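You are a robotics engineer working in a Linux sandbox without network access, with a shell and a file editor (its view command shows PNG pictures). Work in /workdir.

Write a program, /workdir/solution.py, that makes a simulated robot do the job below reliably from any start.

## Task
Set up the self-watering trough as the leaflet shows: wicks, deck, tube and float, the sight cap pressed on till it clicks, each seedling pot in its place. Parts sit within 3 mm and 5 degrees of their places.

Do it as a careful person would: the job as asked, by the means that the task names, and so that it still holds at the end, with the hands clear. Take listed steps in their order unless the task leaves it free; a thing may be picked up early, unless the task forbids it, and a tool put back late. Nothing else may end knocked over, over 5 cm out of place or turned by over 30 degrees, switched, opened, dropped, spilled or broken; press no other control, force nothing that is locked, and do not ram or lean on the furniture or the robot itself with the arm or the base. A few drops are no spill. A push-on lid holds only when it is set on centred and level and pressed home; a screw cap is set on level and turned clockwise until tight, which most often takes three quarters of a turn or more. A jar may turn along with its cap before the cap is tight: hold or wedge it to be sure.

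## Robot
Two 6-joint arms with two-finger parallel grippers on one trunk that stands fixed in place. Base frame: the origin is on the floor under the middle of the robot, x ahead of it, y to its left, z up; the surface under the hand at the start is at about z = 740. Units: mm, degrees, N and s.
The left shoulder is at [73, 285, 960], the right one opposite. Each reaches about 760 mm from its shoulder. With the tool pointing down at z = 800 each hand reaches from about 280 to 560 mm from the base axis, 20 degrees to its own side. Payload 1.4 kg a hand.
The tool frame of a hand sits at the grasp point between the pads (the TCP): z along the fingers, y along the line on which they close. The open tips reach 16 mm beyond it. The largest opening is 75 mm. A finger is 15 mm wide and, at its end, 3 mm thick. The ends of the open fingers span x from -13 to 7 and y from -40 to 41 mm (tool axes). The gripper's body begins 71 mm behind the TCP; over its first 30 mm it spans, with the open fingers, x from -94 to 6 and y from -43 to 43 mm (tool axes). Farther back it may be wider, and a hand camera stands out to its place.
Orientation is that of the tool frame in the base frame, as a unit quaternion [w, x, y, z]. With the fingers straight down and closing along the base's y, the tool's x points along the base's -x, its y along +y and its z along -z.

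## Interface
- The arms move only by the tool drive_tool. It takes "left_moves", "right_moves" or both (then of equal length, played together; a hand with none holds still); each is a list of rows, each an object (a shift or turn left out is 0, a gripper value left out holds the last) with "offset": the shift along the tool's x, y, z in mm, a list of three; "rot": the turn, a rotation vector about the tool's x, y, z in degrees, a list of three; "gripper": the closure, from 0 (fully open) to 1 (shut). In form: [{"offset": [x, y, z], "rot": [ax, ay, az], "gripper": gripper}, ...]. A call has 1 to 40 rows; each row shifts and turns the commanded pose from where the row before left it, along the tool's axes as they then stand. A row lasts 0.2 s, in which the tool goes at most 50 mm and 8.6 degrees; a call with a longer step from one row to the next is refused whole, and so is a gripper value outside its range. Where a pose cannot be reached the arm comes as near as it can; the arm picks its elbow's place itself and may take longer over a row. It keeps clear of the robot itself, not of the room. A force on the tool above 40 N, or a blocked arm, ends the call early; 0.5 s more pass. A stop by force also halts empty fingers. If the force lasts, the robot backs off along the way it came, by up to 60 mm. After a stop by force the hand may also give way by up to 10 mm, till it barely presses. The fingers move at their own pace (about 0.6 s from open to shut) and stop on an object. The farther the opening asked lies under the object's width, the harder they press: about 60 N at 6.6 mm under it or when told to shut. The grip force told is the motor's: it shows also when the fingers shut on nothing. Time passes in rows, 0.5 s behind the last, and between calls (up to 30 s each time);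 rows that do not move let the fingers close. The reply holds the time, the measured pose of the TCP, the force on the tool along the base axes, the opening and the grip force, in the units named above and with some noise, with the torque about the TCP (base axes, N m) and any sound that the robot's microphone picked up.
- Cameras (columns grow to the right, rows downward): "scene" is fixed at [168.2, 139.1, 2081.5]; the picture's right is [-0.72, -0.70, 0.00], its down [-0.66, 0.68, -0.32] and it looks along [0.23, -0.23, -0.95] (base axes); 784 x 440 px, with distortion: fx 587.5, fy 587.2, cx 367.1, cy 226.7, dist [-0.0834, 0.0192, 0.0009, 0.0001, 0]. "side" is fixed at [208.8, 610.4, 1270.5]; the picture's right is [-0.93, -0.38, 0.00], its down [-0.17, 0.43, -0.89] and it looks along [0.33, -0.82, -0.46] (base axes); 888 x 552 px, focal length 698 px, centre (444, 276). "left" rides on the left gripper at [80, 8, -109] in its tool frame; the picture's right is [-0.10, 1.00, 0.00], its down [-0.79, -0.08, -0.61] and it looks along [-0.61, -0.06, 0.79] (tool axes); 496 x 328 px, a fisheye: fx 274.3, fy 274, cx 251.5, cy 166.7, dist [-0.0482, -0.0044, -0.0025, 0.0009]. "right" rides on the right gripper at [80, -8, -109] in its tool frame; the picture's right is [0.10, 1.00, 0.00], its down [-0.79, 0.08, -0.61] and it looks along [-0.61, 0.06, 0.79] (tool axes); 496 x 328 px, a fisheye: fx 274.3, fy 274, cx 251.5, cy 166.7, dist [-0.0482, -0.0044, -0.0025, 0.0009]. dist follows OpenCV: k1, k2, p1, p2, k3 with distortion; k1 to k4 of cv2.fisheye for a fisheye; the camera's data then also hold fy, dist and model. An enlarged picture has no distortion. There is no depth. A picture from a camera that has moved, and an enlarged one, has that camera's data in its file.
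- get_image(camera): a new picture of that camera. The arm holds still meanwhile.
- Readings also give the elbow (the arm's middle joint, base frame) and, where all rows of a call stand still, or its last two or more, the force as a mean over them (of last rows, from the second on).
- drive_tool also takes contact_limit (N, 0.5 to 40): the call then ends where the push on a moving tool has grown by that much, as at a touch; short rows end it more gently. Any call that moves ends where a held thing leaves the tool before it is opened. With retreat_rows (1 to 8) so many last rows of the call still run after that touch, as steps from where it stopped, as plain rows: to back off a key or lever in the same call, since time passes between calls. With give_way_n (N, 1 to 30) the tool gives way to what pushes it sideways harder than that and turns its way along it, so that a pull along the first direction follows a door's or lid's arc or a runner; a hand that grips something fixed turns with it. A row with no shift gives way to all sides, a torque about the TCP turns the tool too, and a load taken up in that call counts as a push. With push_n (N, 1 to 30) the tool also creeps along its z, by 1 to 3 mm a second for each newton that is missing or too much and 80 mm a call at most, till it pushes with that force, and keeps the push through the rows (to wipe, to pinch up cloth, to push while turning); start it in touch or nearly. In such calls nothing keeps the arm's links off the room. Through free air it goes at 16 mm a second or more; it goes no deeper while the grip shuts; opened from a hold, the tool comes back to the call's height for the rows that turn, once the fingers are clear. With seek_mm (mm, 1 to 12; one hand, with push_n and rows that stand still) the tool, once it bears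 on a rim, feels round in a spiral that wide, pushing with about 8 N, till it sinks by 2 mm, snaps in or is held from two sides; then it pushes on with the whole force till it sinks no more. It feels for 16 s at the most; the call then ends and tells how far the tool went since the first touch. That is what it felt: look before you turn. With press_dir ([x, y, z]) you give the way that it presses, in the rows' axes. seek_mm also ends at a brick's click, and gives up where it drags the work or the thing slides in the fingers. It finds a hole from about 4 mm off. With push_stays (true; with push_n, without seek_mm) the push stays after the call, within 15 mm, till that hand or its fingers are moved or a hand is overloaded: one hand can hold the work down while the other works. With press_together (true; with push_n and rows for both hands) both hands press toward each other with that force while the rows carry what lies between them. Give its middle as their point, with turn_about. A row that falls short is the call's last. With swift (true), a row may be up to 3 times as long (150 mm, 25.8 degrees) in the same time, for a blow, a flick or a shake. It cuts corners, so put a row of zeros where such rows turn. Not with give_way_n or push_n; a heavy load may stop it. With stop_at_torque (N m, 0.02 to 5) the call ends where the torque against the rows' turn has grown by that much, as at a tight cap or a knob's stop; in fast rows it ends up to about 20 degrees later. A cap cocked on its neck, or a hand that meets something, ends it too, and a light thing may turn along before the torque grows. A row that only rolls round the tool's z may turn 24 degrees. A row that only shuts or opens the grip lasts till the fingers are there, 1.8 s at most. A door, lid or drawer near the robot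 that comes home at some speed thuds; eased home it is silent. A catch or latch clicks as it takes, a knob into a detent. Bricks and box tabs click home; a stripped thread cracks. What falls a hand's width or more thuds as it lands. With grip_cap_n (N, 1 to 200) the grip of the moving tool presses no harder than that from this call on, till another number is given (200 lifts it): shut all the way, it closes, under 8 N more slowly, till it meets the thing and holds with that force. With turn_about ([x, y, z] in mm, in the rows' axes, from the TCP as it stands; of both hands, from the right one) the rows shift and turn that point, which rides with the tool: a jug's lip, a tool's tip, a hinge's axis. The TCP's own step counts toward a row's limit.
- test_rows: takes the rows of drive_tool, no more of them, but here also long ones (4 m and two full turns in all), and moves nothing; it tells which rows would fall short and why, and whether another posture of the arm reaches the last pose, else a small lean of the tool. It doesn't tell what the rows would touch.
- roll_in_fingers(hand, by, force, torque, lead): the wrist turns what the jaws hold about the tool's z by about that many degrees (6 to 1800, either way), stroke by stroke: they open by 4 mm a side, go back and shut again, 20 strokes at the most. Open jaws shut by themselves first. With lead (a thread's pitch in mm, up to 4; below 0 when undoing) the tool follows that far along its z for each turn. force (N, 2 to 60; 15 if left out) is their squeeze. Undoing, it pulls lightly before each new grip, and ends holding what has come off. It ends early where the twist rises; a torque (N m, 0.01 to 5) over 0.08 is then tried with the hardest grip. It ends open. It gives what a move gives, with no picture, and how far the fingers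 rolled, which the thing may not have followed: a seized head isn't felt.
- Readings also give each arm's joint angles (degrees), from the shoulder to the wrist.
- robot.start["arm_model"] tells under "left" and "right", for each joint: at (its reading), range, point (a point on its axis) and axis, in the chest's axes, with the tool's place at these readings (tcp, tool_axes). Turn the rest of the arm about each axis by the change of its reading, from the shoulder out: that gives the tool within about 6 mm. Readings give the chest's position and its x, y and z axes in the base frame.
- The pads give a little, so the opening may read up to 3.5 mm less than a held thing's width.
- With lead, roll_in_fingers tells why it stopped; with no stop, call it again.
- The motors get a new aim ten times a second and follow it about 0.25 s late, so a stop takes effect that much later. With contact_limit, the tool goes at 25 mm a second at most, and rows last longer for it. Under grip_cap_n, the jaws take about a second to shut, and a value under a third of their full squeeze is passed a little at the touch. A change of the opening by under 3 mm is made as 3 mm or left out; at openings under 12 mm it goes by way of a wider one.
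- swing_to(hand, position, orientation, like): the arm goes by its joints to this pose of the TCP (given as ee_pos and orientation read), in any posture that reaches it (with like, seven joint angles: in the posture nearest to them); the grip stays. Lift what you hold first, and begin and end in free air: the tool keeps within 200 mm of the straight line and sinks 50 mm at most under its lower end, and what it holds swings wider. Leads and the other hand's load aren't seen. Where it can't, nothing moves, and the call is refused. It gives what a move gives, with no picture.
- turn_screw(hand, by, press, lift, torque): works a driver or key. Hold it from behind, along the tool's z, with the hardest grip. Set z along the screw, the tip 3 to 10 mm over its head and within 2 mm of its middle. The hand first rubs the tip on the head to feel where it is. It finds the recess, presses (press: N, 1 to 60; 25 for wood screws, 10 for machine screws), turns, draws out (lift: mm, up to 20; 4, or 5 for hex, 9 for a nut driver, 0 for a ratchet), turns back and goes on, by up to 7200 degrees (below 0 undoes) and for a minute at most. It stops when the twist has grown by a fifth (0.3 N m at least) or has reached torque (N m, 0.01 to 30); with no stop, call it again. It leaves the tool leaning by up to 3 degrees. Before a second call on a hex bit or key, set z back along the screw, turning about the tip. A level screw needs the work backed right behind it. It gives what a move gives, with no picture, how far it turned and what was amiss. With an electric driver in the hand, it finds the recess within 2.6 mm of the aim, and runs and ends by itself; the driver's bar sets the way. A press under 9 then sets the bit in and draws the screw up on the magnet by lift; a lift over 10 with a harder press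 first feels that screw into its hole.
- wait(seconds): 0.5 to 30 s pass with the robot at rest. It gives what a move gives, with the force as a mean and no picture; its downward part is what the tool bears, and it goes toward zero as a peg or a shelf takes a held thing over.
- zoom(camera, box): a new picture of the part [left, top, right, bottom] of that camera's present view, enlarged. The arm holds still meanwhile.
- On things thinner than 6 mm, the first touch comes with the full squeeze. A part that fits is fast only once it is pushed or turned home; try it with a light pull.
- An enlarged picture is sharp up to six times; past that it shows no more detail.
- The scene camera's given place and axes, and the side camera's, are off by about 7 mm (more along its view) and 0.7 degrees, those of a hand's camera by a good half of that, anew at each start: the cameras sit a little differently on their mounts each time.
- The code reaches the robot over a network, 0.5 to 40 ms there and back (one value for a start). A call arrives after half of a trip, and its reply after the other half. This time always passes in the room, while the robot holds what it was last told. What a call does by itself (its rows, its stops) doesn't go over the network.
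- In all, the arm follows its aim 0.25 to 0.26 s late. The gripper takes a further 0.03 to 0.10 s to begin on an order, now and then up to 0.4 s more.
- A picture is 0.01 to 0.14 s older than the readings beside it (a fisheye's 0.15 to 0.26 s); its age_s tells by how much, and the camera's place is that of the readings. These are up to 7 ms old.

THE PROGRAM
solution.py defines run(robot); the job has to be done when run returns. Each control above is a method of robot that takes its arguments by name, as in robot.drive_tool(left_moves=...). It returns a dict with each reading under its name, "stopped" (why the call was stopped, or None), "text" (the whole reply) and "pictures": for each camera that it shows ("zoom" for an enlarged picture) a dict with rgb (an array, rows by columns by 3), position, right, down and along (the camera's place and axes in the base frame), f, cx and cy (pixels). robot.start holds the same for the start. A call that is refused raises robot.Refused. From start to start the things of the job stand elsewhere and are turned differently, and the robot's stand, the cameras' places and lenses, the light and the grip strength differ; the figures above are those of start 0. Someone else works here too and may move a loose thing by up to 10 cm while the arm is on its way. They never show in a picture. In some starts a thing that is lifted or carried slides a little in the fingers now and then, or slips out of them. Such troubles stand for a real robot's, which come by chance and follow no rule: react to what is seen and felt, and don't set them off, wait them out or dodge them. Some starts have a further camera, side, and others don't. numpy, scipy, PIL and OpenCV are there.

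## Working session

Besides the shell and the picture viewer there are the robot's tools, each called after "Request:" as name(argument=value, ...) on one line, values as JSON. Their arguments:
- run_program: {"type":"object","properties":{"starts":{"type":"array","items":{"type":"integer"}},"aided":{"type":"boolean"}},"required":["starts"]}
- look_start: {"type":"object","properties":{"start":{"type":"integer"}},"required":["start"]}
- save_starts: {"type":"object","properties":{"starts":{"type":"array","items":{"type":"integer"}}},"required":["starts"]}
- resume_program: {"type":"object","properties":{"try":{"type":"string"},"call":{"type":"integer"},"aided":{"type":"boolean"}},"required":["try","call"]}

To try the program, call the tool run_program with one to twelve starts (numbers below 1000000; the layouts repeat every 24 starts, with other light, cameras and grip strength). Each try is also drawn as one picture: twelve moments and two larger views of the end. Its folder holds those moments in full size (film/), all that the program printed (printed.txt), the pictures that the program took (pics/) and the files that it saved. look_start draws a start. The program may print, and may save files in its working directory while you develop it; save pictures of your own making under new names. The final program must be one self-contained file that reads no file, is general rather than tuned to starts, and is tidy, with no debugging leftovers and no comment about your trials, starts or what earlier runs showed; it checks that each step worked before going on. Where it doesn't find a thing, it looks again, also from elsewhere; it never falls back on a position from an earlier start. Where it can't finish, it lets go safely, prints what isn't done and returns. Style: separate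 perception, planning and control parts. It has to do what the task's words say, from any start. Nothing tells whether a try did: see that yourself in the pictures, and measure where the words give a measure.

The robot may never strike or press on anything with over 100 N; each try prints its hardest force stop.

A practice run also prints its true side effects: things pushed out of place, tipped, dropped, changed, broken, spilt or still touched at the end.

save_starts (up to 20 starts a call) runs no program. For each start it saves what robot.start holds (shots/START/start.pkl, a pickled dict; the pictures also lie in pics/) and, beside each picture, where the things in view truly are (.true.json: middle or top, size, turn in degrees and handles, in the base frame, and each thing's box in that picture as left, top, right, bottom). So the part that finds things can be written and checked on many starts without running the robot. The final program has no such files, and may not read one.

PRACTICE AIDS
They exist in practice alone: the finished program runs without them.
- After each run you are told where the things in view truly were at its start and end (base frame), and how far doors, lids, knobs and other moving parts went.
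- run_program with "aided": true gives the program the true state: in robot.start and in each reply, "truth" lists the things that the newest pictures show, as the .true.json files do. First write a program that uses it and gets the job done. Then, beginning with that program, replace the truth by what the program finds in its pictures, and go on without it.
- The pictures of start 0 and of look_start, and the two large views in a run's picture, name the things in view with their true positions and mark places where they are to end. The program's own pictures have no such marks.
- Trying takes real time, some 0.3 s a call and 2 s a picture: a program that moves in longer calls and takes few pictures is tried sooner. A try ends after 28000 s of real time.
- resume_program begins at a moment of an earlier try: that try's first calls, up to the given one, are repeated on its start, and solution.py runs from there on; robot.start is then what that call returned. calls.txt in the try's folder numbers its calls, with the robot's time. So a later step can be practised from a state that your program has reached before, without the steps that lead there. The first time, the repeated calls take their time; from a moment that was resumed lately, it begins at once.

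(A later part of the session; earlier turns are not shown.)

```bash
cd /workdir; cat src/a_geometry.py src/b_parts.py
```

```text
"""Sets up the self-watering trough: wicks, deck, tube, float, sight cap and seedling pots.

Units are mm, N and s; angles are in degrees where they are named, in radians inside twists.
The file has five parts: geometry and part models, perception, planning, control, and the job.
"""
import copy
import functools
import itertools
import re

import cv2
import numpy as np
from scipy import ndimage
from scipy.spatial import ConvexHull
from scipy.spatial.transform import Rotation

# ======================================================================================
# Geometry
# ======================================================================================

UP = np.array([0.0, 0.0, 1.0])
DEG = np.pi / 180


def unit(v):
    v = np.asarray(v, float)
    return v / np.maximum(np.linalg.norm(v, axis=-1, keepdims=True), 1e-12)


def rot(v):
    """Rotation matrix of a rotation vector (radians)."""
    return cv2.Rodrigues(np.asarray(v, float))[0]


def about(axis, angle):
    """Rotation matrices about the x (0), y (1) or z (2) axis for an array of angles."""
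    angle = np.asarray(angle, float) * DEG
    i, j = (axis + 1) % 3, (axis + 2) % 3
    R = np.zeros(angle.shape + (3, 3))
    R[..., axis, axis] = 1
    R[..., i, i] = R[..., j, j] = np.cos(angle)
    R[..., j, i], R[..., i, j] = np.sin(angle), -np.sin(angle)
    return R


def rotvec(R):
    return Rotation.from_matrix(R).as_rotvec()


def frame(R=None, t=(0, 0, 0)):
    """A pose, or an array of poses, as 4 x 4 matrices."""
    R, t = np.eye(3) if R is None else R, np.asarray(t, float)
    T = np.zeros(np.broadcast_shapes(R.shape[:-2], t.shape[:-1]) + (4, 4))
    T[..., :3, :3], T[..., :3, 3], T[..., 3, 3] = R, t, 1
    return T


def inv(T):
    return frame(T[:3, :3].T, -T[:3, :3].T @ T[:3, 3])


def apply(T, X):
    return np.asarray(X, float) @ T[:3, :3].T + T[:3, 3]


def shifted(T, d):
    """The pose T moved by d along the axes that it is given in."""
    return frame(T[..., :3, :3], T[..., :3, 3] + d)


def twisted(T, d):
    """The pose T shifted by d[:3] and turned by d[3:], both along its own axes."""
    return T @ frame(rot(d[3:]), d[:3])


def twist_between(A, B):
    D = inv(A) @ B
    return np.r_[D[:3, 3], rotvec(D[:3, :3])]


def adjoint(T):
    """Takes a twist along the axes of T to the axes of the frame that T is given in."""
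    R = T[:3, :3]
    return np.block([[R, np.cross(T[:3, 3], R.T).T], [np.zeros((3, 3)), R]])


def variances(shift, turn):
    """Covariance of a twist from its standard deviations in mm and degrees."""
    return np.diag(np.r_[np.broadcast_to(shift, 3), np.broadcast_to(turn, 3) * DEG] ** 2)


def level_variances(T, shift, turn):
    """The same for deviations along the base's axes, as a twist of the pose T."""
    R = np.kron(np.eye(2), T[:3, :3].T)
    return R @ variances(shift, turn) @ R.T


def blend(A, B, s):
    return twisted(A, s * twist_between(A, B))


def flat_pose(x, y, z, yaw=0.0):
    return frame(about(2, yaw), (x, y, z))


def heading(v):
    return np.arctan2(v[1], v[0]) / DEG


def direction(angle):
    return np.array([np.cos(angle * DEG), np.sin(angle * DEG), 0.0])


def wrap(angle):
    return (angle + 180) % 360 - 180


def angle_between(a, b):
    return np.arccos(np.clip(unit(a) @ unit(b), -1, 1)) / DEG


def turn_onto(a, b):
    """The smallest rotation that takes direction a to direction b."""
    return rot(unit(np.cross(a, b)) * angle_between(a, b) * DEG)


def tool_rotation(azimuth, tilt):
    """Fingers down and closing level; the hand's camera faces `azimuth`, the tips lean that way by `tilt`."""
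    return about(2, azimuth) @ about(1, -np.asarray(tilt)) @ np.diag([-1.0, 1.0, -1.0])


def hull(points):
    """Planes (outward normal, offset) of the convex hull of the points."""
    return np.unique(np.round(ConvexHull(points).equations, 5), axis=0)


def box(xs, ys, zs):
    return hull(list(itertools.product(xs, ys, zs)))


def ring_points(r, z, x=0.0, n=20):
    a = np.arange(n) * 2 * np.pi / n
    return np.c_[x + r * np.cos(a), r * np.sin(a), np.full(n, z)]


def drum(r0, z0, r1, z1, x=0.0):
    return hull(np.vstack([ring_points(r0, z0, x), ring_points(r1, z1, x)]))


def ray_span(planes, start, step, grow):
    """Where the rays start + s * step enter and leave a convex solid that is grown by `grow`."""
    gap = grow - (start @ planes[:, :3].T + planes[:, 3])
    rate = step @ planes[:, :3].T
    rate = np.where(np.abs(rate) < 1e-9, 1e-9, rate)
    s = gap / rate
    return np.where(rate < 0, s, -np.inf).max(1), np.where(rate > 0, s, np.inf).min(1)


class Arm:
    """Kinematics of one arm. Joint angles turn the same way for both arms here."""

    SHOULDER, UPPER, FORE, WRIST = (20, 0, 0), (0, 0, 264), (245, 0, 60), (0, 0, -74)
    TOOL = np.array([44.0, 0.0, 166.3])
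    FLIP = np.diag([-1.0, 1.0, -1.0])
    LEAST_BEND = 10      # the elbow is never stretched farther
    STIFFNESS = np.array([80e3, 80e3, 80e3, 10e3, 10e3, 10e3]) * DEG      # N mm for a degree

    def __init__(self, model, chest):
        self.base = np.array([*model["point"][0][:2], model["point"][1][2]]) + chest
        self.sign = np.sign(model["axis"][0][2])
        self.limits = np.sort([self.angles(end) for end in np.array(model["range"]).T], axis=0)

    def adjusted(self, shift, offsets):
        """The same arm with its base shifted and the zeros of its joints offset."""
        arm = copy.copy(self)
        arm.base, arm.limits = self.base + shift, self.limits + offsets
        return arm

    def angles(self, reading):
        q = np.asarray(reading, float)[[0, 1, 3, 4, 5, 6]] - (0, 0, 0, 0, 90, 0)
        return q * (self.sign, 1, 1, 1, self.sign, self.sign)

    def chain(self, q):
        """The tool's pose, and a point and the axis of each joint."""
        turn = about(2, q[..., 0])
        pitch = turn @ about(1, q[..., 1] + q[..., 2] + q[..., 3] - 180)
        shoulder = self.base + turn @ self.SHOULDER
        elbow = shoulder + turn @ about(1, q[..., 1]) @ self.UPPER
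        bend = elbow + turn @ about(1, q[..., 1] + q[..., 2] - 90) @ self.FORE
        wrist = bend + pitch @ self.WRIST
        R = pitch @ about(0, -q[..., 4]) @ about(2, -q[..., 5]) @ self.FLIP
        points = [np.broadcast_to(self.base, wrist.shape), shoulder, elbow, bend, wrist, wrist]
        axes = [turn[..., 2], turn[..., 1], turn[..., 1], turn[..., 1], -pitch[..., 0], R[..., 2]]
        return frame(R, wrist + R @ self.TOOL), np.stack(points, -2), np.stack(axes, -2)

    def pose(self, q):
        return self.chain(np.asarray(q, float))[0]

    def jacobian(self, q):
        """The tool's twist, along its own axes, for a degree of each joint."""
        T, points, axes = self.chain(q)
        return np.vstack([T[:3, :3].T @ np.cross(axes, T[:3, 3] - points).T, T[:3, :3].T @ axes.T]) * DEG

    def solve(self, T):
        """Joint angles for tool poses, and how many degrees they keep from the limits (below 0: out of reach)."""
        R = T[..., :3, :3]
        wrist = T[..., :3, 3] - R @ self.TOOL - self.base
        q1 = np.arctan2(wrist[..., 1], wrist[..., 0]) / DEG
        M = about(2, -q1) @ R @ self.FLIP
        pitch = np.arctan2(M[..., 0, 2], M[..., 2, 2]) / DEG
        q5 = np.arcsin(np.clip(M[..., 1, 2], -1, 1)) / DEG
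        q6 = -np.arctan2(M[..., 1, 0], M[..., 1, 1]) / DEG
        link = about(1, pitch) @ self.WRIST
        r = np.hypot(wrist[..., 0], wrist[..., 1]) - self.SHOULDER[0] - link[..., 0]
        z = wrist[..., 2] - link[..., 2]
        upper, fore, span = self.UPPER[2], np.linalg.norm(self.FORE), np.hypot(r, z)
        bent = np.arccos(np.clip((span ** 2 - upper ** 2 - fore ** 2) / (2 * upper * fore), -1, np.cos(self.LEAST_BEND * DEG)))
        q2 = (np.arctan2(r, z) - np.arctan2(fore * np.sin(bent), upper + fore * np.cos(bent))) / DEG
        q3 = (bent + np.arctan2(self.FORE[2], self.FORE[0])) / DEG
        q = np.stack([q1, q2, q3, pitch + 180 - q2 - q3, q5, q6], -1)
        slack = np.minimum(q - self.limits[0], self.limits[1] - q).min(-1)
        return q, np.minimum(slack, (upper + fore - span - 3) / 2)


class Shape:
    """A rigid thing: convex solids with holes, and the edges by which it is seen.

    An edge's cue is a weighting of log red, green and blue that is higher on the edge's
    `inside`; a cue of zeros stands for a change of any kind. An edge with a `facing`
    counts only for cameras on that side of it.
    """

    def __init__(self):
        self.solids = []
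        self.cones = []
        self.edges = np.zeros((0, 15))
        self.centre, self.radius = np.zeros(3), 0.0

    def solid(self, planes, *holes):
        self.solids.append((planes, holes))
        return self

    def bound(self, centre, radius):
        self.centre, self.radius = np.array(centre, float), radius
        return self

    def _add(self, points, *rest):
        parts = [np.broadcast_to(np.asarray(a, float), points.shape) for a in (points, *rest)]
        self.edges = np.vstack([self.edges, np.hstack(parts)])

    def line(self, a, b, inside, cue, step=6.0, facing=(0, 0, 0)):
        a, b = np.array(a, float), np.array(b, float)
        n = max(2, int(round(np.linalg.norm(b - a) / step)))
        self._add(a + np.outer((np.arange(n) + 0.5) / n, b - a), unit(b - a), inside, cue, facing)

    def rectangle(self, hx, hy, z, inside, cue, step=6.0, facing=(0, 0)):
        """A level rectangle; `inside` and `facing` are given as (outward, upward)."""
        for out, half, spacing in (((0, hy, 0), (hx, 0, 0), step), ((hx, 0, 0), (0, hy, 0), step / 2)):
            for middle in (np.array(out), -np.array(out)):
                sides = [unit(middle) * v[0] + UP * v[1] for v in (inside, facing)]
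                self.line(middle - half + UP * z, middle + half + UP * z, sides[0], cue, spacing, sides[1])

    def circle(self, r, z, inside, cue, x=0.0, n=24, facing=(0, 0)):
        """A level circle; `inside` and `facing` are given as (outward, upward)."""
        out = ring_points(1.0, 0.0, n=n)
        self._add(out * r + (x, 0, z), np.cross(UP, out), out * inside[0] + UP * inside[1], cue,
                  out * facing[0] + UP * facing[1])

    def turned(self, profile, cue, *holes):
        """A body of revolution with the (radius, height) corners given from below, seen by its outline."""
        corners = np.array([(0, profile[0][1]), *profile, (0, profile[-1][1])], float)
        runs = unit(np.diff(corners, axis=0))
        normals = runs[:, ::-1] * (1, -1)
        for (r0, z0), (r1, z1) in zip(profile, profile[1:]):
            if z1 > z0:
                self.solid(drum(r0, z0, r1, z1), *holes)
                self.cones.append((r0, z0, r1, z1, np.array(cue, float), int(np.clip((z1 - z0) / 2, 1, 14))))
        for (r, z), below, above, run in zip(profile, normals, normals[1:], runs[1:]):
            if below @ run < 0:
                for away in (below, above):
                    self.circle(r, z, -below - above, cue, n=int(np.clip(3 * r, 24, 48)), facing=-away)
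        return self

    def pale(self, above):
        """The edges above this height may show as a change of any kind."""
        self.edges[self.edges[:, 2] > above, 9:12] = 0
        self.cones = [(r0, z0, r1, z1, cue * (z0 <= above), n) for r0, z0, r1, z1, cue, n in self.cones]
        return self

    def edges_from(self, eye):
        """Edge samples as rows (point, tangent, inside, cue) for a camera at `eye`."""
        rows = [self.edges[((eye - self.edges[:, :3]) * self.edges[:, 12:]).sum(1) >= 0, :12]]
        for r0, z0, r1, z1, cue, n in self.cones:
            slope = (r1 - r0) / (z1 - z0)
            c = (r0 + slope * (eye[2] - z0)) / max(np.hypot(eye[0], eye[1]), 1e-6)
            if abs(c) >= 0.98:
                continue
            s = (np.arange(n)[:, None] + 0.5) / n
            for side in (1, -1):
                out = direction(heading(eye) + side * np.arccos(c) / DEG)
                points = out * (r0 + s * (r1 - r0)) + UP * (z0 + s * (z1 - z0))
                rows.append(np.hstack([points, np.tile(np.r_[unit(out * slope + UP), -out, cue], (n, 1))]))
        return np.vstack(rows)

    def hides(self, points, eye, grow):
        """Which of the points the shape hides from the eye (both in the shape's frame)."""
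        step = eye - points
        s = np.clip(((self.centre - points) * step).sum(1) / (step * step).sum(1), 0, 1)
        near = np.linalg.norm(points + s[:, None] * step - self.centre, axis=1) < self.radius + max(grow, 0)
        hidden = np.zeros(len(points), bool)
        for planes, holes in self.solids:
            k = np.flatnonzero(near & ~hidden)
            if not len(k):
                break
            a, b = ray_span(planes, points[k], step[k], grow)
            a, b = np.maximum(a, 0), np.minimum(b, 1)
            hit = a < b
            for hole in holes:
                c, d = ray_span(hole, points[k], step[k], -grow)
                hit &= (c > a) | (d < b)
            hidden[k] = hit
        return hidden


# ======================================================================================
# Models of the parts and of the hand
# ======================================================================================

TABLE = 740.0
ANY = np.zeros(3)
LIGHT = np.ones(3) / 3
RED = np.array([1.0, -0.7, -0.3])
WOOD = np.array([0.6, 0.2, -0.8])
POT_CUES = {"pink": (1.0, -1.3, 0.3), "yellow": (0.4, 0.4, -0.8), "blue": (-0.9, 0.0, 0.9)}

WICK_SEATS = (-98.0, -40.0, 40.0)        # along the trough, whose +x end takes the tube
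TUBE_SEAT = 98.0
POT_SEATS = {"pink": -98.0, "yellow": -40.0, "blue": 40.0}      # as the leaflet shows them
FLOOR, SOCKET_TOP, LEDGE, RIM = 8.4, 18.4, 50.0, 62.0
PLATE = 4.0                              # the deck's thickness
CAP_DEPTH = 8.0                          # how far the cap goes onto the tube
LEAFLET_DEPTH, LEAFLET_TOP = 134.0, 265.0
FINGER = [(16, -5, 2.6), (1.5, -18, 5.3), (-12, -30, 7.6), (-37.5, -57, 18.3), (-57, -92, 26)]    # z, back edge, thickness


def trough_shape():
    s = Shape().bound((0, 0, 31), 145)
    s.solid(box((-134, 134), (-39, 39), (1, LEDGE - 0.5)), box((-127.1, 127.1), (-32.1, 32.1), (FLOOR - 0.1, 80)))
    flare = [(i * x, j * y, z) for i in (1, -1) for j in (1, -1) for x, y, z in ((128, 33, 40), (134.9, 39.9, 72))]
    s.solid(box((-134, 134), (-39, 39), (LEDGE - 0.5, RIM - 0.7)), hull(flare))
    s.rectangle(133.8, 38.8, RIM - 0.8, (-1, -1), ANY, facing=(-1, 0))
    s.rectangle(132.3, 37.3, RIM - 0.3, (1, 0), ANY, facing=(1, -0.25))
    s.rectangle(127.05, 32.1, LEDGE - 0.4, (1, 0), LIGHT, 9, facing=(-1, 0))
    s.rectangle(129.95, 35.1, LEDGE + 0.1, (-1, 0), LIGHT, 9, facing=(-1, 0))
    s.rectangle(126.6, 31.85, FLOOR, (-1, 0), LIGHT, 9, facing=(-1, 0))
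    for i, j in itertools.product((1, -1), repeat=2):
        for away in ((-i, 0, 0), (0, -j, 0)):
            s.line((134.2 * i, 39.1 * j, 6), (134.2 * i, 39.1 * j, 58), (-i, -j, 0), ANY, facing=away)
    for x, inner in [(x, 8.95) for x in WICK_SEATS] + [(TUBE_SEAT, 13.85)]:
        s.solid(drum(inner + 2.3, FLOOR, inner + 2.3, SOCKET_TOP, x), drum(inner + 0.2, 0, inner + 0.2, 30, x))
        s.circle(inner, SOCKET_TOP, (1, 0), LIGHT, x, 16, facing=(-1, 0.1))
        s.circle(inner + 2.45, SOCKET_TOP, (-1, 0), LIGHT, x, 16, facing=(1, 0))
    return s


def deck_shape():
    holes = [(x, 21.25) for x in WICK_SEATS] + [(TUBE_SEAT, 12.85)]
    s = Shape().bound((0, 0, 10), 136)
    s.solid(box((-129, 129), (-34, 34), (0, PLATE)), *[drum(r + 0.2, -8, r + 0.2, 12, x) for x, r in holes])
    s.solid(box((-6, 6), (-16, 16), (0, 29)))
    s.rectangle(129, 34.05, PLATE, (-1, 0), LIGHT, 8)
    for x, r in holes:
        s.circle(r, PLATE, (1, 0), LIGHT, x, 32)
    return s


def block_shape():
    s = Shape().bound((0, 0, 8), 120).solid(box((-115, 115), (-22, 22), (0, 17)))
    s.rectangle(115, 22, 17, (-1, 0), WOOD, facing=(-1, 0))
    s.rectangle(115, 22, 0, (-1, 1), WOOD, facing=(1, 0))
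    return s


def leaflet_shape():
    """The leaning card, from the middle of its lower edge on; x runs along that edge."""
    corners = [(-210, 0, 1), (210, 0, 1), (210, LEAFLET_DEPTH, LEAFLET_TOP), (-210, LEAFLET_DEPTH, LEAFLET_TOP)]
    s = Shape().bound((0, 67, 132), 260).solid(hull(corners + [(x, y + 2, z - 1) for x, y, z in corners]))
    for a, b, inside, step in ((0, 1, (0, 1, 0), 7), (1, 2, (-1, 0, 0), 12), (3, 0, (1, 0, 0), 12)):
        s.line(corners[a], corners[b], inside, ANY, step)
    return s


def wick_shape():
    return Shape().bound((0, 0, 18), 20).turned([(5.4, 0), (7, 2.8), (7, 33.2), (5.4, 36)], RED)


def tube_shape():
    s = Shape().bound((0, 0, 35), 38).turned([(12, 0), (12, 70)], ANY, drum(9.1, -8, 9.1, 78))
    for z, face in ((0, -1), (70, 1)):
        s.circle(8.85, z, (1, 0), LIGHT, n=32, facing=(0, face))
    s.circle(12, 70, (-1, 0), ANY, n=32, facing=(1, 0))
    return s


def float_shape():
    s = Shape().bound((0, 0, 44), 46).turned([(6.1, 0), (8.05, 3.2), (8.05, 20.2), (2.86, 23.3)], ANY)
    s.circle(8.05, 20.2, (-1, 1), LIGHT, n=32, facing=(1, 0))
    return s.turned([(2.86, 23.3), (2.86, 62.5), (4.3, 62.5), (6.44, 65.25), (6.44, 85.25), (4.3, 88)], RED)


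def cap_shape(line):
    """The collar and the two rings on the glass, which look `line` mm wide."""
    s = Shape().bound((0, 0, 25), 30).turned([(15.1, 0), (15.1, 11.0)], ANY, drum(12, -8, 12, 20))
    s.circle(12.3, 0, (1, 0), LIGHT, n=32, facing=(0, -1))
    for z, side in itertools.product((25.4, 41.4), (1, -1)):
        s.circle(13.35, z + side * line / 2, (0, side), LIGHT, n=32, facing=(1, 0))
    if line > 2:
        s.cones.append((13.25, 14, 13.25, 48, ANY, 10))
    return s


def pot_shape(colour):
    s = Shape().bound((0, 0, 25), 36).turned([(17.2, 0), (19.7, 30), (25, 30), (25, 50.1)], POT_CUES[colour])
    s.circle(25, 50.1, (-1, 0), LIGHT, n=32, facing=(1, 0))
    s.circle(22.93, 50.1, (1, 0), LIGHT, n=32, facing=(-1, 0))
    return s


def finger_outline(gap):
    """The fingers' dark outline as the hand's camera sees it, in the tool frame."""
    lines = [((5.84, 2.9, 14.5), (5.78, 6.86, -7.5), (0, -1, 0), 0), ((6.12, 9.34, -16.5), (6.06, 18.24, -37.5), (0, -1, 0), 0),
             ((6.5, 0.3, 14.0), (6.5, 1.5, 14.0), (-1, 0, -1), 0), ((-17.9, 0.12, 1.5), (-44.1, 1.9, -27.5), (0, 1, 0), 30),
             ((-5.4, 0.12, 15.0), (-11.8, 0.12, 8.5), (0, 1, 0), 30), ((3.5, 0.12, 15.6), (-3.5, 0.12, 15.6), (0, 1, 0), 60)]
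    s = Shape()
    for side, (a, b, inside, least_gap) in itertools.product((1, -1), lines):
        if gap > least_gap:
            ends = (np.array([a, b]) + (0, gap / 2, 0)) * (1, side, 1)
            s.line(*ends, np.array(inside) * (1, side, 1), -LIGHT, min(2.0, np.linalg.norm(ends[1] - ends[0]) / 4))
    return s


def finger_points(gap, side):
    """Corners of one finger's convex pieces in the tool frame."""
    pieces = [[(x, y, z) for z, back, thick in part for x in (6.3, back) for y in (0, thick)]
              for part in (FINGER[:3], FINGER[2:])]
    return [(np.array(piece, float) + (0, gap / 2, 0)) * (1, side, 1) for piece in pieces]


@functools.lru_cache(None)
def hand_shape(gap):
    s = Shape().bound((-40, 0, -60), 150)
    for side in (1, -1):
        for piece in finger_points(gap, side):
            s.solid(hull(piece))
    return s.solid(box((-94, 8), (-46, 46), (-101, -56)))


def hand_balls(gap):
    """Balls (x, y, z, radius) in the tool frame that outline the fingers, the body and the camera."""
    z, back, thick = np.array(FINGER).T
    balls = []
    for level in (16, 11, 6, 1, -5, -11, -17, -23, -30, -37, -44, -51, -57):
        x0, y1 = np.interp(-level, -z, back), np.interp(-level, -z, thick)
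        across = np.linspace(x0, 6.3, int(np.ceil((6.3 - x0) / 12)) + 1)
        corners = [(x, y1) for x in across] + [(x0, 0), (6.3, 0)]
        balls += [(x, side * (gap / 2 + y), level, max(0, -level - 20) / 12) for x, y in corners for side in (1, -1)]
    balls += [(x, y, -76, 17) for x in (-82, -56, -30, -4) for y in (-32, 0, 32)]
    balls += [(x, 0, -117, 12) for x in (5, 25, 45, 62)] + [(85, -7, -116, 21), (85, 7, -116, 21)]
    return np.array(balls + [(-44, 0, -110, 34), (-44, 0, -160, 36)], float)


class Grasp:
    """A way to hold a part: the tool's pose in the part's frame and the width between the pads."""

    PAD = np.array([0.0, 0.0, 10.0])      # the middle of the pads' bearing part, in the tool frame

    def __init__(self, R, height, width, penalty):
        self.pose, self.width, self.penalty = frame(R, height * UP - R @ self.PAD), width, penalty


def side_grasps(height, width, tilts, best=20, penalty=0.0, azimuths=(0,)):
    return [Grasp(tool_rotation(azimuth, tilt), height, width, penalty + ((abs(tilt) - best) / 25) ** 2)
            for azimuth in azimuths for tilt in tilts]


def cross_grasps(height, width):
    """For a part that lies: the fingers point across its axis rather than along it."""
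    return side_grasps(height, width, (60, 65, 70, 90, 105, 120, 130, 140, -40, -45, -50, -60, -75, -90, -105, -120), 90, 0.5)


def end_grasps(length, penalty):
    """For a part that lies: a pad on each of its ends."""
    return [Grasp(about(0, turn), length / 2, length, penalty) for turn in (90, -90)]


class Kind:
    """What the program knows of a sort of part.

    `steps` are the (radius, top) of a round part, which may spin freely about its axis;
    `slabs` are the (x, y, half length, half width, top) of the others.
    """

    def __init__(self, name, shape, grasps=(), steps=(), slabs=(), squeeze=15, reversible=False, two_ended=False, far_shape=None):
        self.name, self.shape, self.grasps, self.squeeze = name, shape, grasps, squeeze
        self.steps, self.slabs = steps, slabs
        self.reversible, self.two_ended = reversible, two_ended      # either end will do; the ends look nearly alike
        self.round, self.far_shape, self.screen, self.evidence = bool(steps), far_shape or shape, shape, 0.4
        self.height = max(row[-1] for row in steps or slabs)
        self.radius = max(r for r, _ in steps) if steps else max(np.hypot(abs(x) + a, abs(y) + b) for x, y, a, b, _ in slabs)
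        self.spare = max(10.5 - self.radius, 0)      # a thin part that lies is held this much higher, to keep the tips off the table

    def turned_round(self, T, angle=180):
        """The pose T turned about the upright through the part's middle; half a turn changes its ends over."""
        middle = frame(None, apply(T, UP * self.height / 2))
        return middle @ frame(about(2, angle)) @ inv(middle) @ T

    def prisms(self, T):
        """Upright prisms (x, y, yaw, half length, half width, rounding, top) that enclose the part at pose T."""
        rows = [(*apply(T, (x, y, 0))[:2], heading(T[:3, 0]), a, b, 0, T[2, 3] + top) for x, y, a, b, top in self.slabs]
        lean = np.hypot(*T[:2, 2])
        for r, top in self.steps:
            ends = apply(T, [(0, 0, 0), (0, 0, top)])
            half = max(top * lean / 2 - 0.6 * r * lean, 0)
            rows.append((*ends.mean(0)[:2], heading(T[:3, 2]), half, 0, r, ends[:, 2].max() + r * lean))
        return rows

    def corners(self):
        """Points whose hull encloses the part."""
        if self.round:
            return np.vstack([ring_points(r, z, n=12) for r, top in self.steps for z in (0, top)])
        return np.array([(x + i * a, y + j * b, z) for x, y, a, b, top in self.slabs
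                         for i in (1, -1) for j in (1, -1) for z in (0, top)], float)

    def balls(self):
        """Balls that outline the part in its own frame."""
        if self.round:
            r, top = self.steps[0]
            return np.array([(0, 0, z, r) for z in np.linspace(r, max(top - r, r), 5)], float)
        _, _, a, b, _ = self.slabs[0]
        return np.array([(x, y, 3, 3) for x in np.linspace(3 - a, a - 3, 19) for y in np.linspace(3 - b, b - 3, 5)])


UPRIGHT = (0, 8, 15, 22, 29, 35, 40, 45, 50, 55)
WALLS = [(0, 0, 135, 40, SOCKET_TOP)] + [
    wall for s in (1, -1) for wall in ((0, 38 * s, 135, 2, RIM), (133 * s, 0, 2, 40, RIM),
                                       (0, 36 * s, 135, 4, LEDGE), (131 * s, 0, 4, 40, LEDGE))]
TROUGH = Kind("trough", trough_shape(), slabs=WALLS, two_ended=True)
LEAFLET = Kind("leaflet", leaflet_shape(), slabs=[(0, 67, 210, 67, 0), (0, LEAFLET_DEPTH, 210, 0, LEAFLET_TOP)])
BLOCK = Kind("parts block", block_shape(), slabs=[(0, 0, 115, 22, 17)])
WICK = Kind("wick", wick_shape().pale(33), side_grasps(22, 14, UPRIGHT) + side_grasps(28, 14, UPRIGHT, penalty=0.7)
            + side_grasps(31, 14, UPRIGHT[4:], penalty=3) + cross_grasps(26, 14) + end_grasps(36, 2),
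            steps=[(7, 36)], reversible=True, far_shape=wick_shape())
DECK = Kind("deck", deck_shape(), side_grasps(16, 12, UPRIGHT, azimuths=(90, -90))
            + side_grasps(17, 32, (-15, 0, 10, 20, 30, 40), 10, 8, (0, 180)),
            slabs=[(0, 0, 129, 34, PLATE), (0, 0, 6, 16, 29)], squeeze=40, two_ended=True)
TUBE = Kind("tube", tube_shape(), side_grasps(58, 24, UPRIGHT) + cross_grasps(55, 24), steps=[(12, 70)], squeeze=25, reversible=True)
FLOAT = Kind("float", float_shape(), side_grasps(76, 13, UPRIGHT) + cross_grasps(76, 13), steps=[(8, 88)])
CAP = Kind("sight cap", cap_shape(0.74), side_grasps(28, 26.5, UPRIGHT + (60, 65, 70), 35) + side_grasps(38, 26.5, (45, 50, 55), 35, 0.5)
           + cross_grasps(28, 26.5)[3:] + end_grasps(50, 2), steps=[(15, 50)], squeeze=35, two_ended=True, far_shape=cap_shape(3.4))
POTS = {colour: Kind(colour + " pot", pot_shape(colour), side_grasps(43, 50, UPRIGHT) + cross_grasps(41, 50),
                     steps=[(25, 50), (20, 94)], squeeze=20) for colour in POT_SEATS}
```

```bash
cd /workdir; cat src/c_edges.py src/d_belief.py
```

```text
# ======================================================================================
# Perception: fitting a shape's edges to a picture
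# ======================================================================================

class View:
    """An enlarged (pinhole) picture and the pose of its camera as the robot tells it."""

    def __init__(self, picture):
        self.rgb = np.asarray(picture["rgb"])
        self.f, self.centre = picture["f"], np.array([picture["cx"], picture["cy"]]) - 0.5
        self.told = camera_pose(picture)
        self.size = np.array(self.rgb.shape[1::-1])
        self.log = np.log(self.rgb.astype(np.float32) + 20)
        self._slopes = {}

    def project(self, X):
        return self.centre + self.f * X[..., :2] / np.maximum(X[..., 2:], 1.0)

    def rays(self, pixels):
        pixels = np.asarray(pixels, float)
        return np.concatenate([(pixels - self.centre) / self.f, np.ones(pixels.shape[:-1] + (1,))], -1)

    def holds(self, pixels, border=3):
        return ((pixels >= border) & (pixels <= self.size - 1 - border)).all(-1)

    def slopes(self, blur):
        """Gradients of the log colours, scaled so that a step gives its height."""
        if blur not in self._slopes:
            soft = cv2.GaussianBlur(self.log, (0, 0), blur)
            gain = np.sqrt(2 * np.pi * (blur ** 2 + 0.8)) / 8
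            self._slopes[blur] = [cv2.Sobel(soft, -1, dx, 1 - dx, scale=gain) for dx in (1, 0)]
        return self._slopes[blur]

    def response(self, pixels, normals, cues, blur):
        """The strength of the expected edge at the pixels; the last axes run over the edge samples."""
        at = np.ascontiguousarray(pixels, np.float32).reshape(-1, len(normals), 2)
        gx, gy = (cv2.remap(g, at, None, cv2.INTER_LINEAR) for g in self.slopes(blur))
        n, cues = normals.astype(np.float32), cues.astype(np.float32)
        across = gx * n[:, :1] + gy * n[:, 1:]
        along = gy * n[:, :1] - gx * n[:, 1:]
        signed = np.einsum("mnc,nc->mn", across, cues) - 0.6 * np.abs(np.einsum("mnc,nc->mn", along, cues))
        free = ~cues.any(1)
        if free.any():
            power = [np.sqrt(np.einsum("mnc,mnc->mn", g[:, free], g[:, free]) / 3) for g in (across, along)]
            signed[:, free] = power[0] - 0.8 * power[1]
        return signed


def camera_pose(picture):
    axes = np.array([picture[k] for k in ("right", "down", "along")], float).T
    return frame(Rotation.from_matrix(axes).as_matrix(), picture["position"])


class Samples:
    """The visible edge samples of a shape at the pose T (in the camera's frame)."""

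    def __init__(self, view, shape, T, screens):
        eye = inv(T)[:3, 3]
        rows = shape.edges_from(eye)
        X = apply(T, rows[:, :3])
        keep = (X[:, 2] > 20) & view.holds(view.project(X))
        keep[keep] = ~shape.hides(rows[keep, :3], eye, -0.25)
        unscreened = keep.sum()
        for other, pose, grow in screens:
            back = inv(pose)
            keep[keep] = ~other.hides(apply(back, X[keep]), back[:3, 3], grow)
        self.seen = keep.sum() / max(unscreened, 1)
        rows, X = rows[keep], X[keep]
        pixels = view.project(X)
        tangent = view.project(X + 0.1 * rows[:, 3:6] @ T[:3, :3].T) - pixels
        normals = unit(tangent[:, ::-1] * (1, -1))
        inside = ((view.project(X + 0.1 * unit(rows[:, 6:9]) @ T[:3, :3].T) - pixels) * normals).sum(1)
        scale = 0.1 * view.f / X[:, 2]
        clear = (np.abs(inside) > 0.12 * scale) & (np.linalg.norm(tangent, axis=1) > 0.1 * scale)
        self.points, self.cues, self.pixels = rows[clear, :3], rows[clear, 9:], pixels[clear]
        self.normals = (normals * np.sign(inside)[:, None])[clear]
        X = X[clear]
        self.scale = view.f / X[:, 2]
        moves = [np.broadcast_to(a, X.shape) for a in T[:3, :3].T]
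        moves += [np.cross(a, X - T[:3, 3]) for a in T[:3, :3].T]
        moves = np.stack(moves, -1)
        self.jacobian = (moves[:, :2] - (X[:, :2] / X[:, 2:])[:, :, None] * moves[:, 2:]) * self.scale[:, None, None]

    def __len__(self):
        return len(self.points)


class Fit:
    """A shape's pose in a picture: the twist from `pose` that the edges ask for is inv(info) @ pull."""

    def __init__(self, pose, info, pull, samples, found, score):
        self.pose, self.info, self.pull = pose, info, pull
        self.count, self.seen = len(samples), samples.seen      # edge samples, and the share that nothing screens
        self.found, self.score = found, score                   # the share that lies on edges, and how well

    def blurred(self, covariance):
        """The same fit, trusted no further than this covariance."""
        soften = np.linalg.inv(np.eye(6) + self.info @ covariance)
        self.info, self.pull = soften @ self.info, soften @ self.pull
        return self

    def surprise(self, T, covariance):
        """The squared distance, in standard deviations, from an expected pose."""
        pull = self.info @ twist_between(T, self.pose) + self.pull
        step = np.linalg.solve(np.eye(6) + self.info @ covariance, pull)
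        return step @ covariance @ step


def saturate(response):
    return response / (np.abs(response) + 0.15)


def search_poses(view, shape, T, root, screens, rng):
    """Annealed random search round T; `root` is the square root of the twist's covariance."""
    samples = Samples(view, shape, T, screens)
    if len(samples) < 8:
        return []
    some = rng.permutation(len(samples))[:140]
    points, normals, cues = samples.points[some], samples.normals[some], samples.cues[some]
    spread = np.sqrt(np.mean(np.sum((samples.jacobian[some] @ root) ** 2, axis=(1, 2))))
    if spread < 1.5:
        return []
    extent = np.linalg.norm(samples.pixels.std(0))
    _, gains, axes = np.linalg.svd((samples.jacobian[some] @ root).reshape(-1, 6), full_matrices=False)
    gains = gains / np.sqrt(len(some))
    blurs = [b for b in (12, 8, 5, 3, 2) if b <= max(2, min(spread / 1.5, extent / 4))]
    z = rng.standard_normal((int(np.clip(60 * (spread / blurs[0]) ** 2, 1000, 6000)), 6)) * 1.3
    z[0] = 0
    for blur in blurs[:1] + blurs + [2]:
        d = z @ root.T
        local = points @ Rotation.from_rotvec(d[:, 3:]).as_matrix().transpose(0, 2, 1) + d[:, None, :3]
        score = saturate(view.response(view.project(apply(T, local)), normals, cues, blur)).mean(1)
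        order = np.argsort(0.004 * (z ** 2).sum(1) - score)
        best = z[order[:40]]
        jitter = np.minimum(0.5, 0.7 * blur / np.maximum(gains, 1e-6))
        z = np.vstack([best, np.repeat(best, 20, 0) + (rng.standard_normal((800, 6)) * jitter) @ axes])
    chosen = []
    for candidate in best:
        if all(np.linalg.norm(gains * (axes @ (candidate - c))) > 2.0 for c in chosen):
            chosen.append(candidate)
    return [twisted(T, root @ c) for c in chosen[:3]]


def edge_offsets(view, samples, reach):
    """For each sample the offset (px) along its normal to the likeliest edge, and that edge's strength."""
    steps = np.arange(-reach, reach + 0.25, 0.5)
    at = samples.pixels + steps[:, None, None] * samples.normals
    tangents = samples.normals[:, ::-1] * (1, -1)
    profile = sum(view.response(at + s * tangents, samples.normals, samples.cues, 0.8) for s in (-1.5, 0, 1.5)) / 3
    peak = np.zeros(profile.shape, bool)
    peak[1:-1] = (profile[1:-1] >= profile[:-2]) & (profile[1:-1] > profile[2:])
    worth = np.where(peak, profile, 0) * np.exp(-1.5 * (steps / reach) ** 2)[:, None]
    k, n = np.clip(worth.argmax(0), 1, len(steps) - 2), np.arange(len(samples))
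    before, top, after = profile[k - 1, n], profile[k, n], profile[k + 1, n]
    fraction = np.clip((after - before) / np.maximum(2 * (2 * top - before - after), 1e-6), -0.5, 0.5)
    return steps[k] + 0.5 * fraction, np.where(peak[k, n], np.maximum(top, 0), 0)


def refine_pose(view, shape, T, prior, prior_info, screens):
    """Robust least squares on the edges, from the pose T on. Edges of one cue share an unknown bias."""
    for reach in (6, 4, 3, 3):
        samples = Samples(view, shape, T, screens)
        if len(samples) < 8:
            return None
        offsets, strength = edge_offsets(view, samples, reach)
        group = np.unique(samples.cues @ (1, 2, 4), return_inverse=True)[1]
        A = np.c_[np.einsum("ni,nik->nk", samples.normals, samples.jacobian), np.eye(group.max() + 1)[group]]
        noise = np.hypot(0.35, 0.12 * samples.scale)
        trust = np.clip((strength - 0.03) / 0.08, 0, 1)
        known = np.eye(A.shape[1]) / (0.8 * noise.mean()) ** 2
        known[:6, :6] = prior_info
        back, d = np.r_[twist_between(T, prior), np.zeros(A.shape[1] - 6)], np.zeros(A.shape[1])
        for width in (reach / 1.5, reach / 2.5, reach / 3.5, reach / 3.5):
            weight = trust / noise ** 2 / (1 + ((offsets - A @ d) / np.maximum(width, 1.5 * noise)) ** 2) ** 2
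            weight *= min(1.0, 40 / len(samples))
            info = A.T @ (A * weight[:, None])
            d = np.linalg.solve(info + known, A.T @ (weight * offsets) + known @ back)
        T, left = twisted(T, d[:6]), offsets - A @ d
    close = np.exp(-0.5 * (left / (2 * noise)) ** 2)
    found = float(np.mean((np.abs(left) < 2.5 * noise) & (trust > 0.4)))
    back = twist_between(T, prior)
    score = float(np.mean(close * saturate(strength))) - 0.002 * back @ prior_info @ back
    info = info[:6, :6] - info[:6, 6:] @ np.linalg.solve((info + known)[6:, 6:], info[6:, :6])
    return Fit(T, info, A[:, :6].T @ (weight * left), samples, found, score)


def fit_shape(view, shape, T, covariance, screens=()):
    """The best fit of a shape that is expected at T (camera frame) with this covariance of its twist."""
    covariance = covariance + np.diag([1e-4] * 3 + [1e-8] * 3)
    root, prior_info = np.linalg.cholesky(covariance), np.linalg.inv(covariance)
    starts = [T] + search_poses(view, shape, T, root, screens, np.random.default_rng(0))
    fits = [refine_pose(view, shape, start, T, prior_info, screens) for start in starts]
    return max((f for f in fits if f), key=lambda f: f.score, default=None)


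# ======================================================================================
# Perception: one joint estimate of where the parts, the cameras and the hands truly are
# ======================================================================================

class Belief:
    """The covariance of all estimated frames, as in an extended Kalman filter."""

    def __init__(self):
        self.P = np.zeros((0, 0))
        self.nodes = []

    def add(self, node, covariance):
        n = len(self.P)
        node.at = slice(n, n + len(covariance))
        self.P = np.pad(self.P, (0, len(covariance)))
        self.P[node.at, node.at] = covariance
        self.nodes.append(node)

    def relation(self, viewer, node):
        """The node's pose in the viewer's frame, and how its twist depends on the state."""
        T = inv(viewer.pose) @ node.pose
        return T, node.jacobian() - adjoint(inv(T)) @ viewer.jacobian()

    def expect(self, viewer, node):
        T, G = self.relation(viewer, node)
        return T, G @ self.P @ G.T

    def update(self, viewer, node, fit):
        total = np.zeros(len(self.P))
        for _ in range(3):
            T, G = self.relation(viewer, node)
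            gain = self.P @ G.T @ np.linalg.inv(np.eye(6) + fit.info @ G @ self.P @ G.T)
            step = gain @ (fit.info @ (twist_between(T, fit.pose) + G @ total) + fit.pull) - total
            total += step
            for other in self.nodes:
                other.correct(step[other.at])
        self.P -= gain @ fit.info @ G @ self.P
        self.P = (self.P + self.P.T) / 2


class Node:
    """An uncertain frame that rides on its parent (None: the base frame)."""

    def __init__(self, belief, parent, local, covariance):
        self.belief, self.parent, self.local = belief, parent, local
        belief.add(self, covariance)

    @property
    def pose(self):
        return self.parent.pose @ self.local if self.parent else self.local

    def jacobian(self):
        J = adjoint(inv(self.local)) @ self.parent.jacobian() if self.parent else np.zeros((6, len(self.belief.P)))
        J[:, self.at] = np.eye(6)
        return J

    def correct(self, step):
        self.local = twisted(self.local, step)

    def put(self, parent, local, covariance):
        """Start the estimate afresh."""
        self.parent, self.local = parent, local
        self.belief.P[self.at, :] = self.belief.P[:, self.at] = 0
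        self.doubt(covariance)

    def doubt(self, covariance):
        self.belief.P[self.at, self.at] += covariance


class ToolNode:
    """A hand's true tool frame: the readings plus a lasting offset and a changing play in each joint, and a shift.

    The shift makes up for the offsets at the fingertips, to within `TIPS`, in the middle of the arm's reach.
    """

    OFFSET = np.array([0.7, 0.6, 0.8, 2.9, 2.2, 2.9])
    PLAY = np.array([0.2, 0.15, 0.2, 0.4, 0.4, 0.5])
    TIPS = np.full(3, 3.5)
    MIDDLE = np.array([0.0, 48, 79, 53, 0, 0])

    def __init__(self, belief, model, told, q):
        self.belief, self.model, self.told, self.q = belief, model, told, q
        self.state = np.zeros(15)
        root = np.diag(np.r_[self.OFFSET, self.PLAY, self.TIPS])
        root[12:, :6] = -model.pose(self.MIDDLE)[:3, :3] @ model.jacobian(self.MIDDLE)[:3] * self.OFFSET
        belief.add(self, root @ root.T)

    @property
    def error(self):
        return self.state[:6] + self.state[6:12]

    @property
    def shift(self):
        return self.state[12:]

    @property
    def pose(self):
        return shifted(self.told @ inv(self.model.pose(self.q)) @ self.model.pose(self.q + self.error), self.shift)

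    def jacobian(self):
        J, joints = np.zeros((6, len(self.belief.P))), self.model.jacobian(self.q + self.error)
        J[:, self.at] = np.hstack([joints, joints, np.eye(6, 3) @ self.pose[:3, :3].T])
        return J

    def correct(self, step):
        self.state += step

    def moved(self, told, q):
        travel = np.abs(q - self.q)
        kept = np.exp(-(travel + 0.1 * travel.max() + 0.05) / 1.5)
        drift = np.minimum(travel.max(), 30) / 30 * (0.25 * self.PLAY) ** 2
        keep, P = np.r_[np.ones(6), kept, np.ones(3)], self.belief.P
        P[self.at, :] *= keep[:, None]
        P[:, self.at] *= keep
        P[self.at, self.at] += np.diag(np.r_[drift, (1 - kept ** 2) * self.PLAY ** 2, np.zeros(3)])
        self.state *= keep
        self.told, self.q = told, q

    def told_for(self, pose):
        """What the readings will be when the tool truly is at this pose."""
        pose = shifted(pose, -self.shift)
        q = self.model.solve(pose)[0]
        return pose @ inv(self.model.pose(q)) @ self.model.pose(q - self.error)


class Camera(Node):
    """A camera, with the lens of its plain picture for aiming enlarged ones."""

    def __init__(self, robot, name, belief, tool=None):
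        self.robot, self.name, self.lens = robot, name, robot.start["pictures"][name]
        self.size = np.array(np.shape(self.lens["rgb"])[1::-1])
        self.mount = inv(tool.told) @ camera_pose(self.lens) if tool else camera_pose(self.lens)
        spread = variances((3, 3, 5.5), 0.3) if tool else variances((7, 7, 12), 0.7)
        super().__init__(belief, tool, self.mount, spread)

    def lens_pixels(self, X):
        """Where points (camera frame) lie in the plain picture."""
        k, r = self.lens.get("dist", np.zeros(4)), np.maximum(np.hypot(X[:, 0], X[:, 1]), 1e-9)
        a = np.arctan2(r, X[:, 2]) if self.lens.get("model") == "fisheye" else r / X[:, 2]
        a = a * (1 + k[0] * a ** 2 + k[1] * a ** 4)
        return self.lens["f"] * X[:, :2] * (a / r)[:, None] + (self.lens["cx"], self.lens["cy"])

    def zoom(self, low, high):
        low = np.clip(low, 0, self.size - 40)
        high = np.clip(high, low + 40, self.size)
        reply = self.robot.zoom(camera=self.name, box=[int(v) for v in (*low, *high)])
        view = View(reply["pictures"]["zoom"])
        if self.parent:
            self.parent.told = view.told @ inv(self.mount)
        return view

    def look_at(self, points, margin):
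        """An enlarged picture of these points (base frame) and `margin` mm round them."""
        X = apply(inv(self.pose), points)
        X = np.vstack([X + margin * np.array(d) for d in ((1, 0, 0), (-1, 0, 0), (0, 1, 0), (0, -1, 0))])
        X[:, 2] = np.maximum(X[:, 2], np.abs(X[:, :2]).max(1) / 1.3)
        pixels = self.lens_pixels(X)
        return self.zoom(pixels.min(0), pixels.max(0))
```

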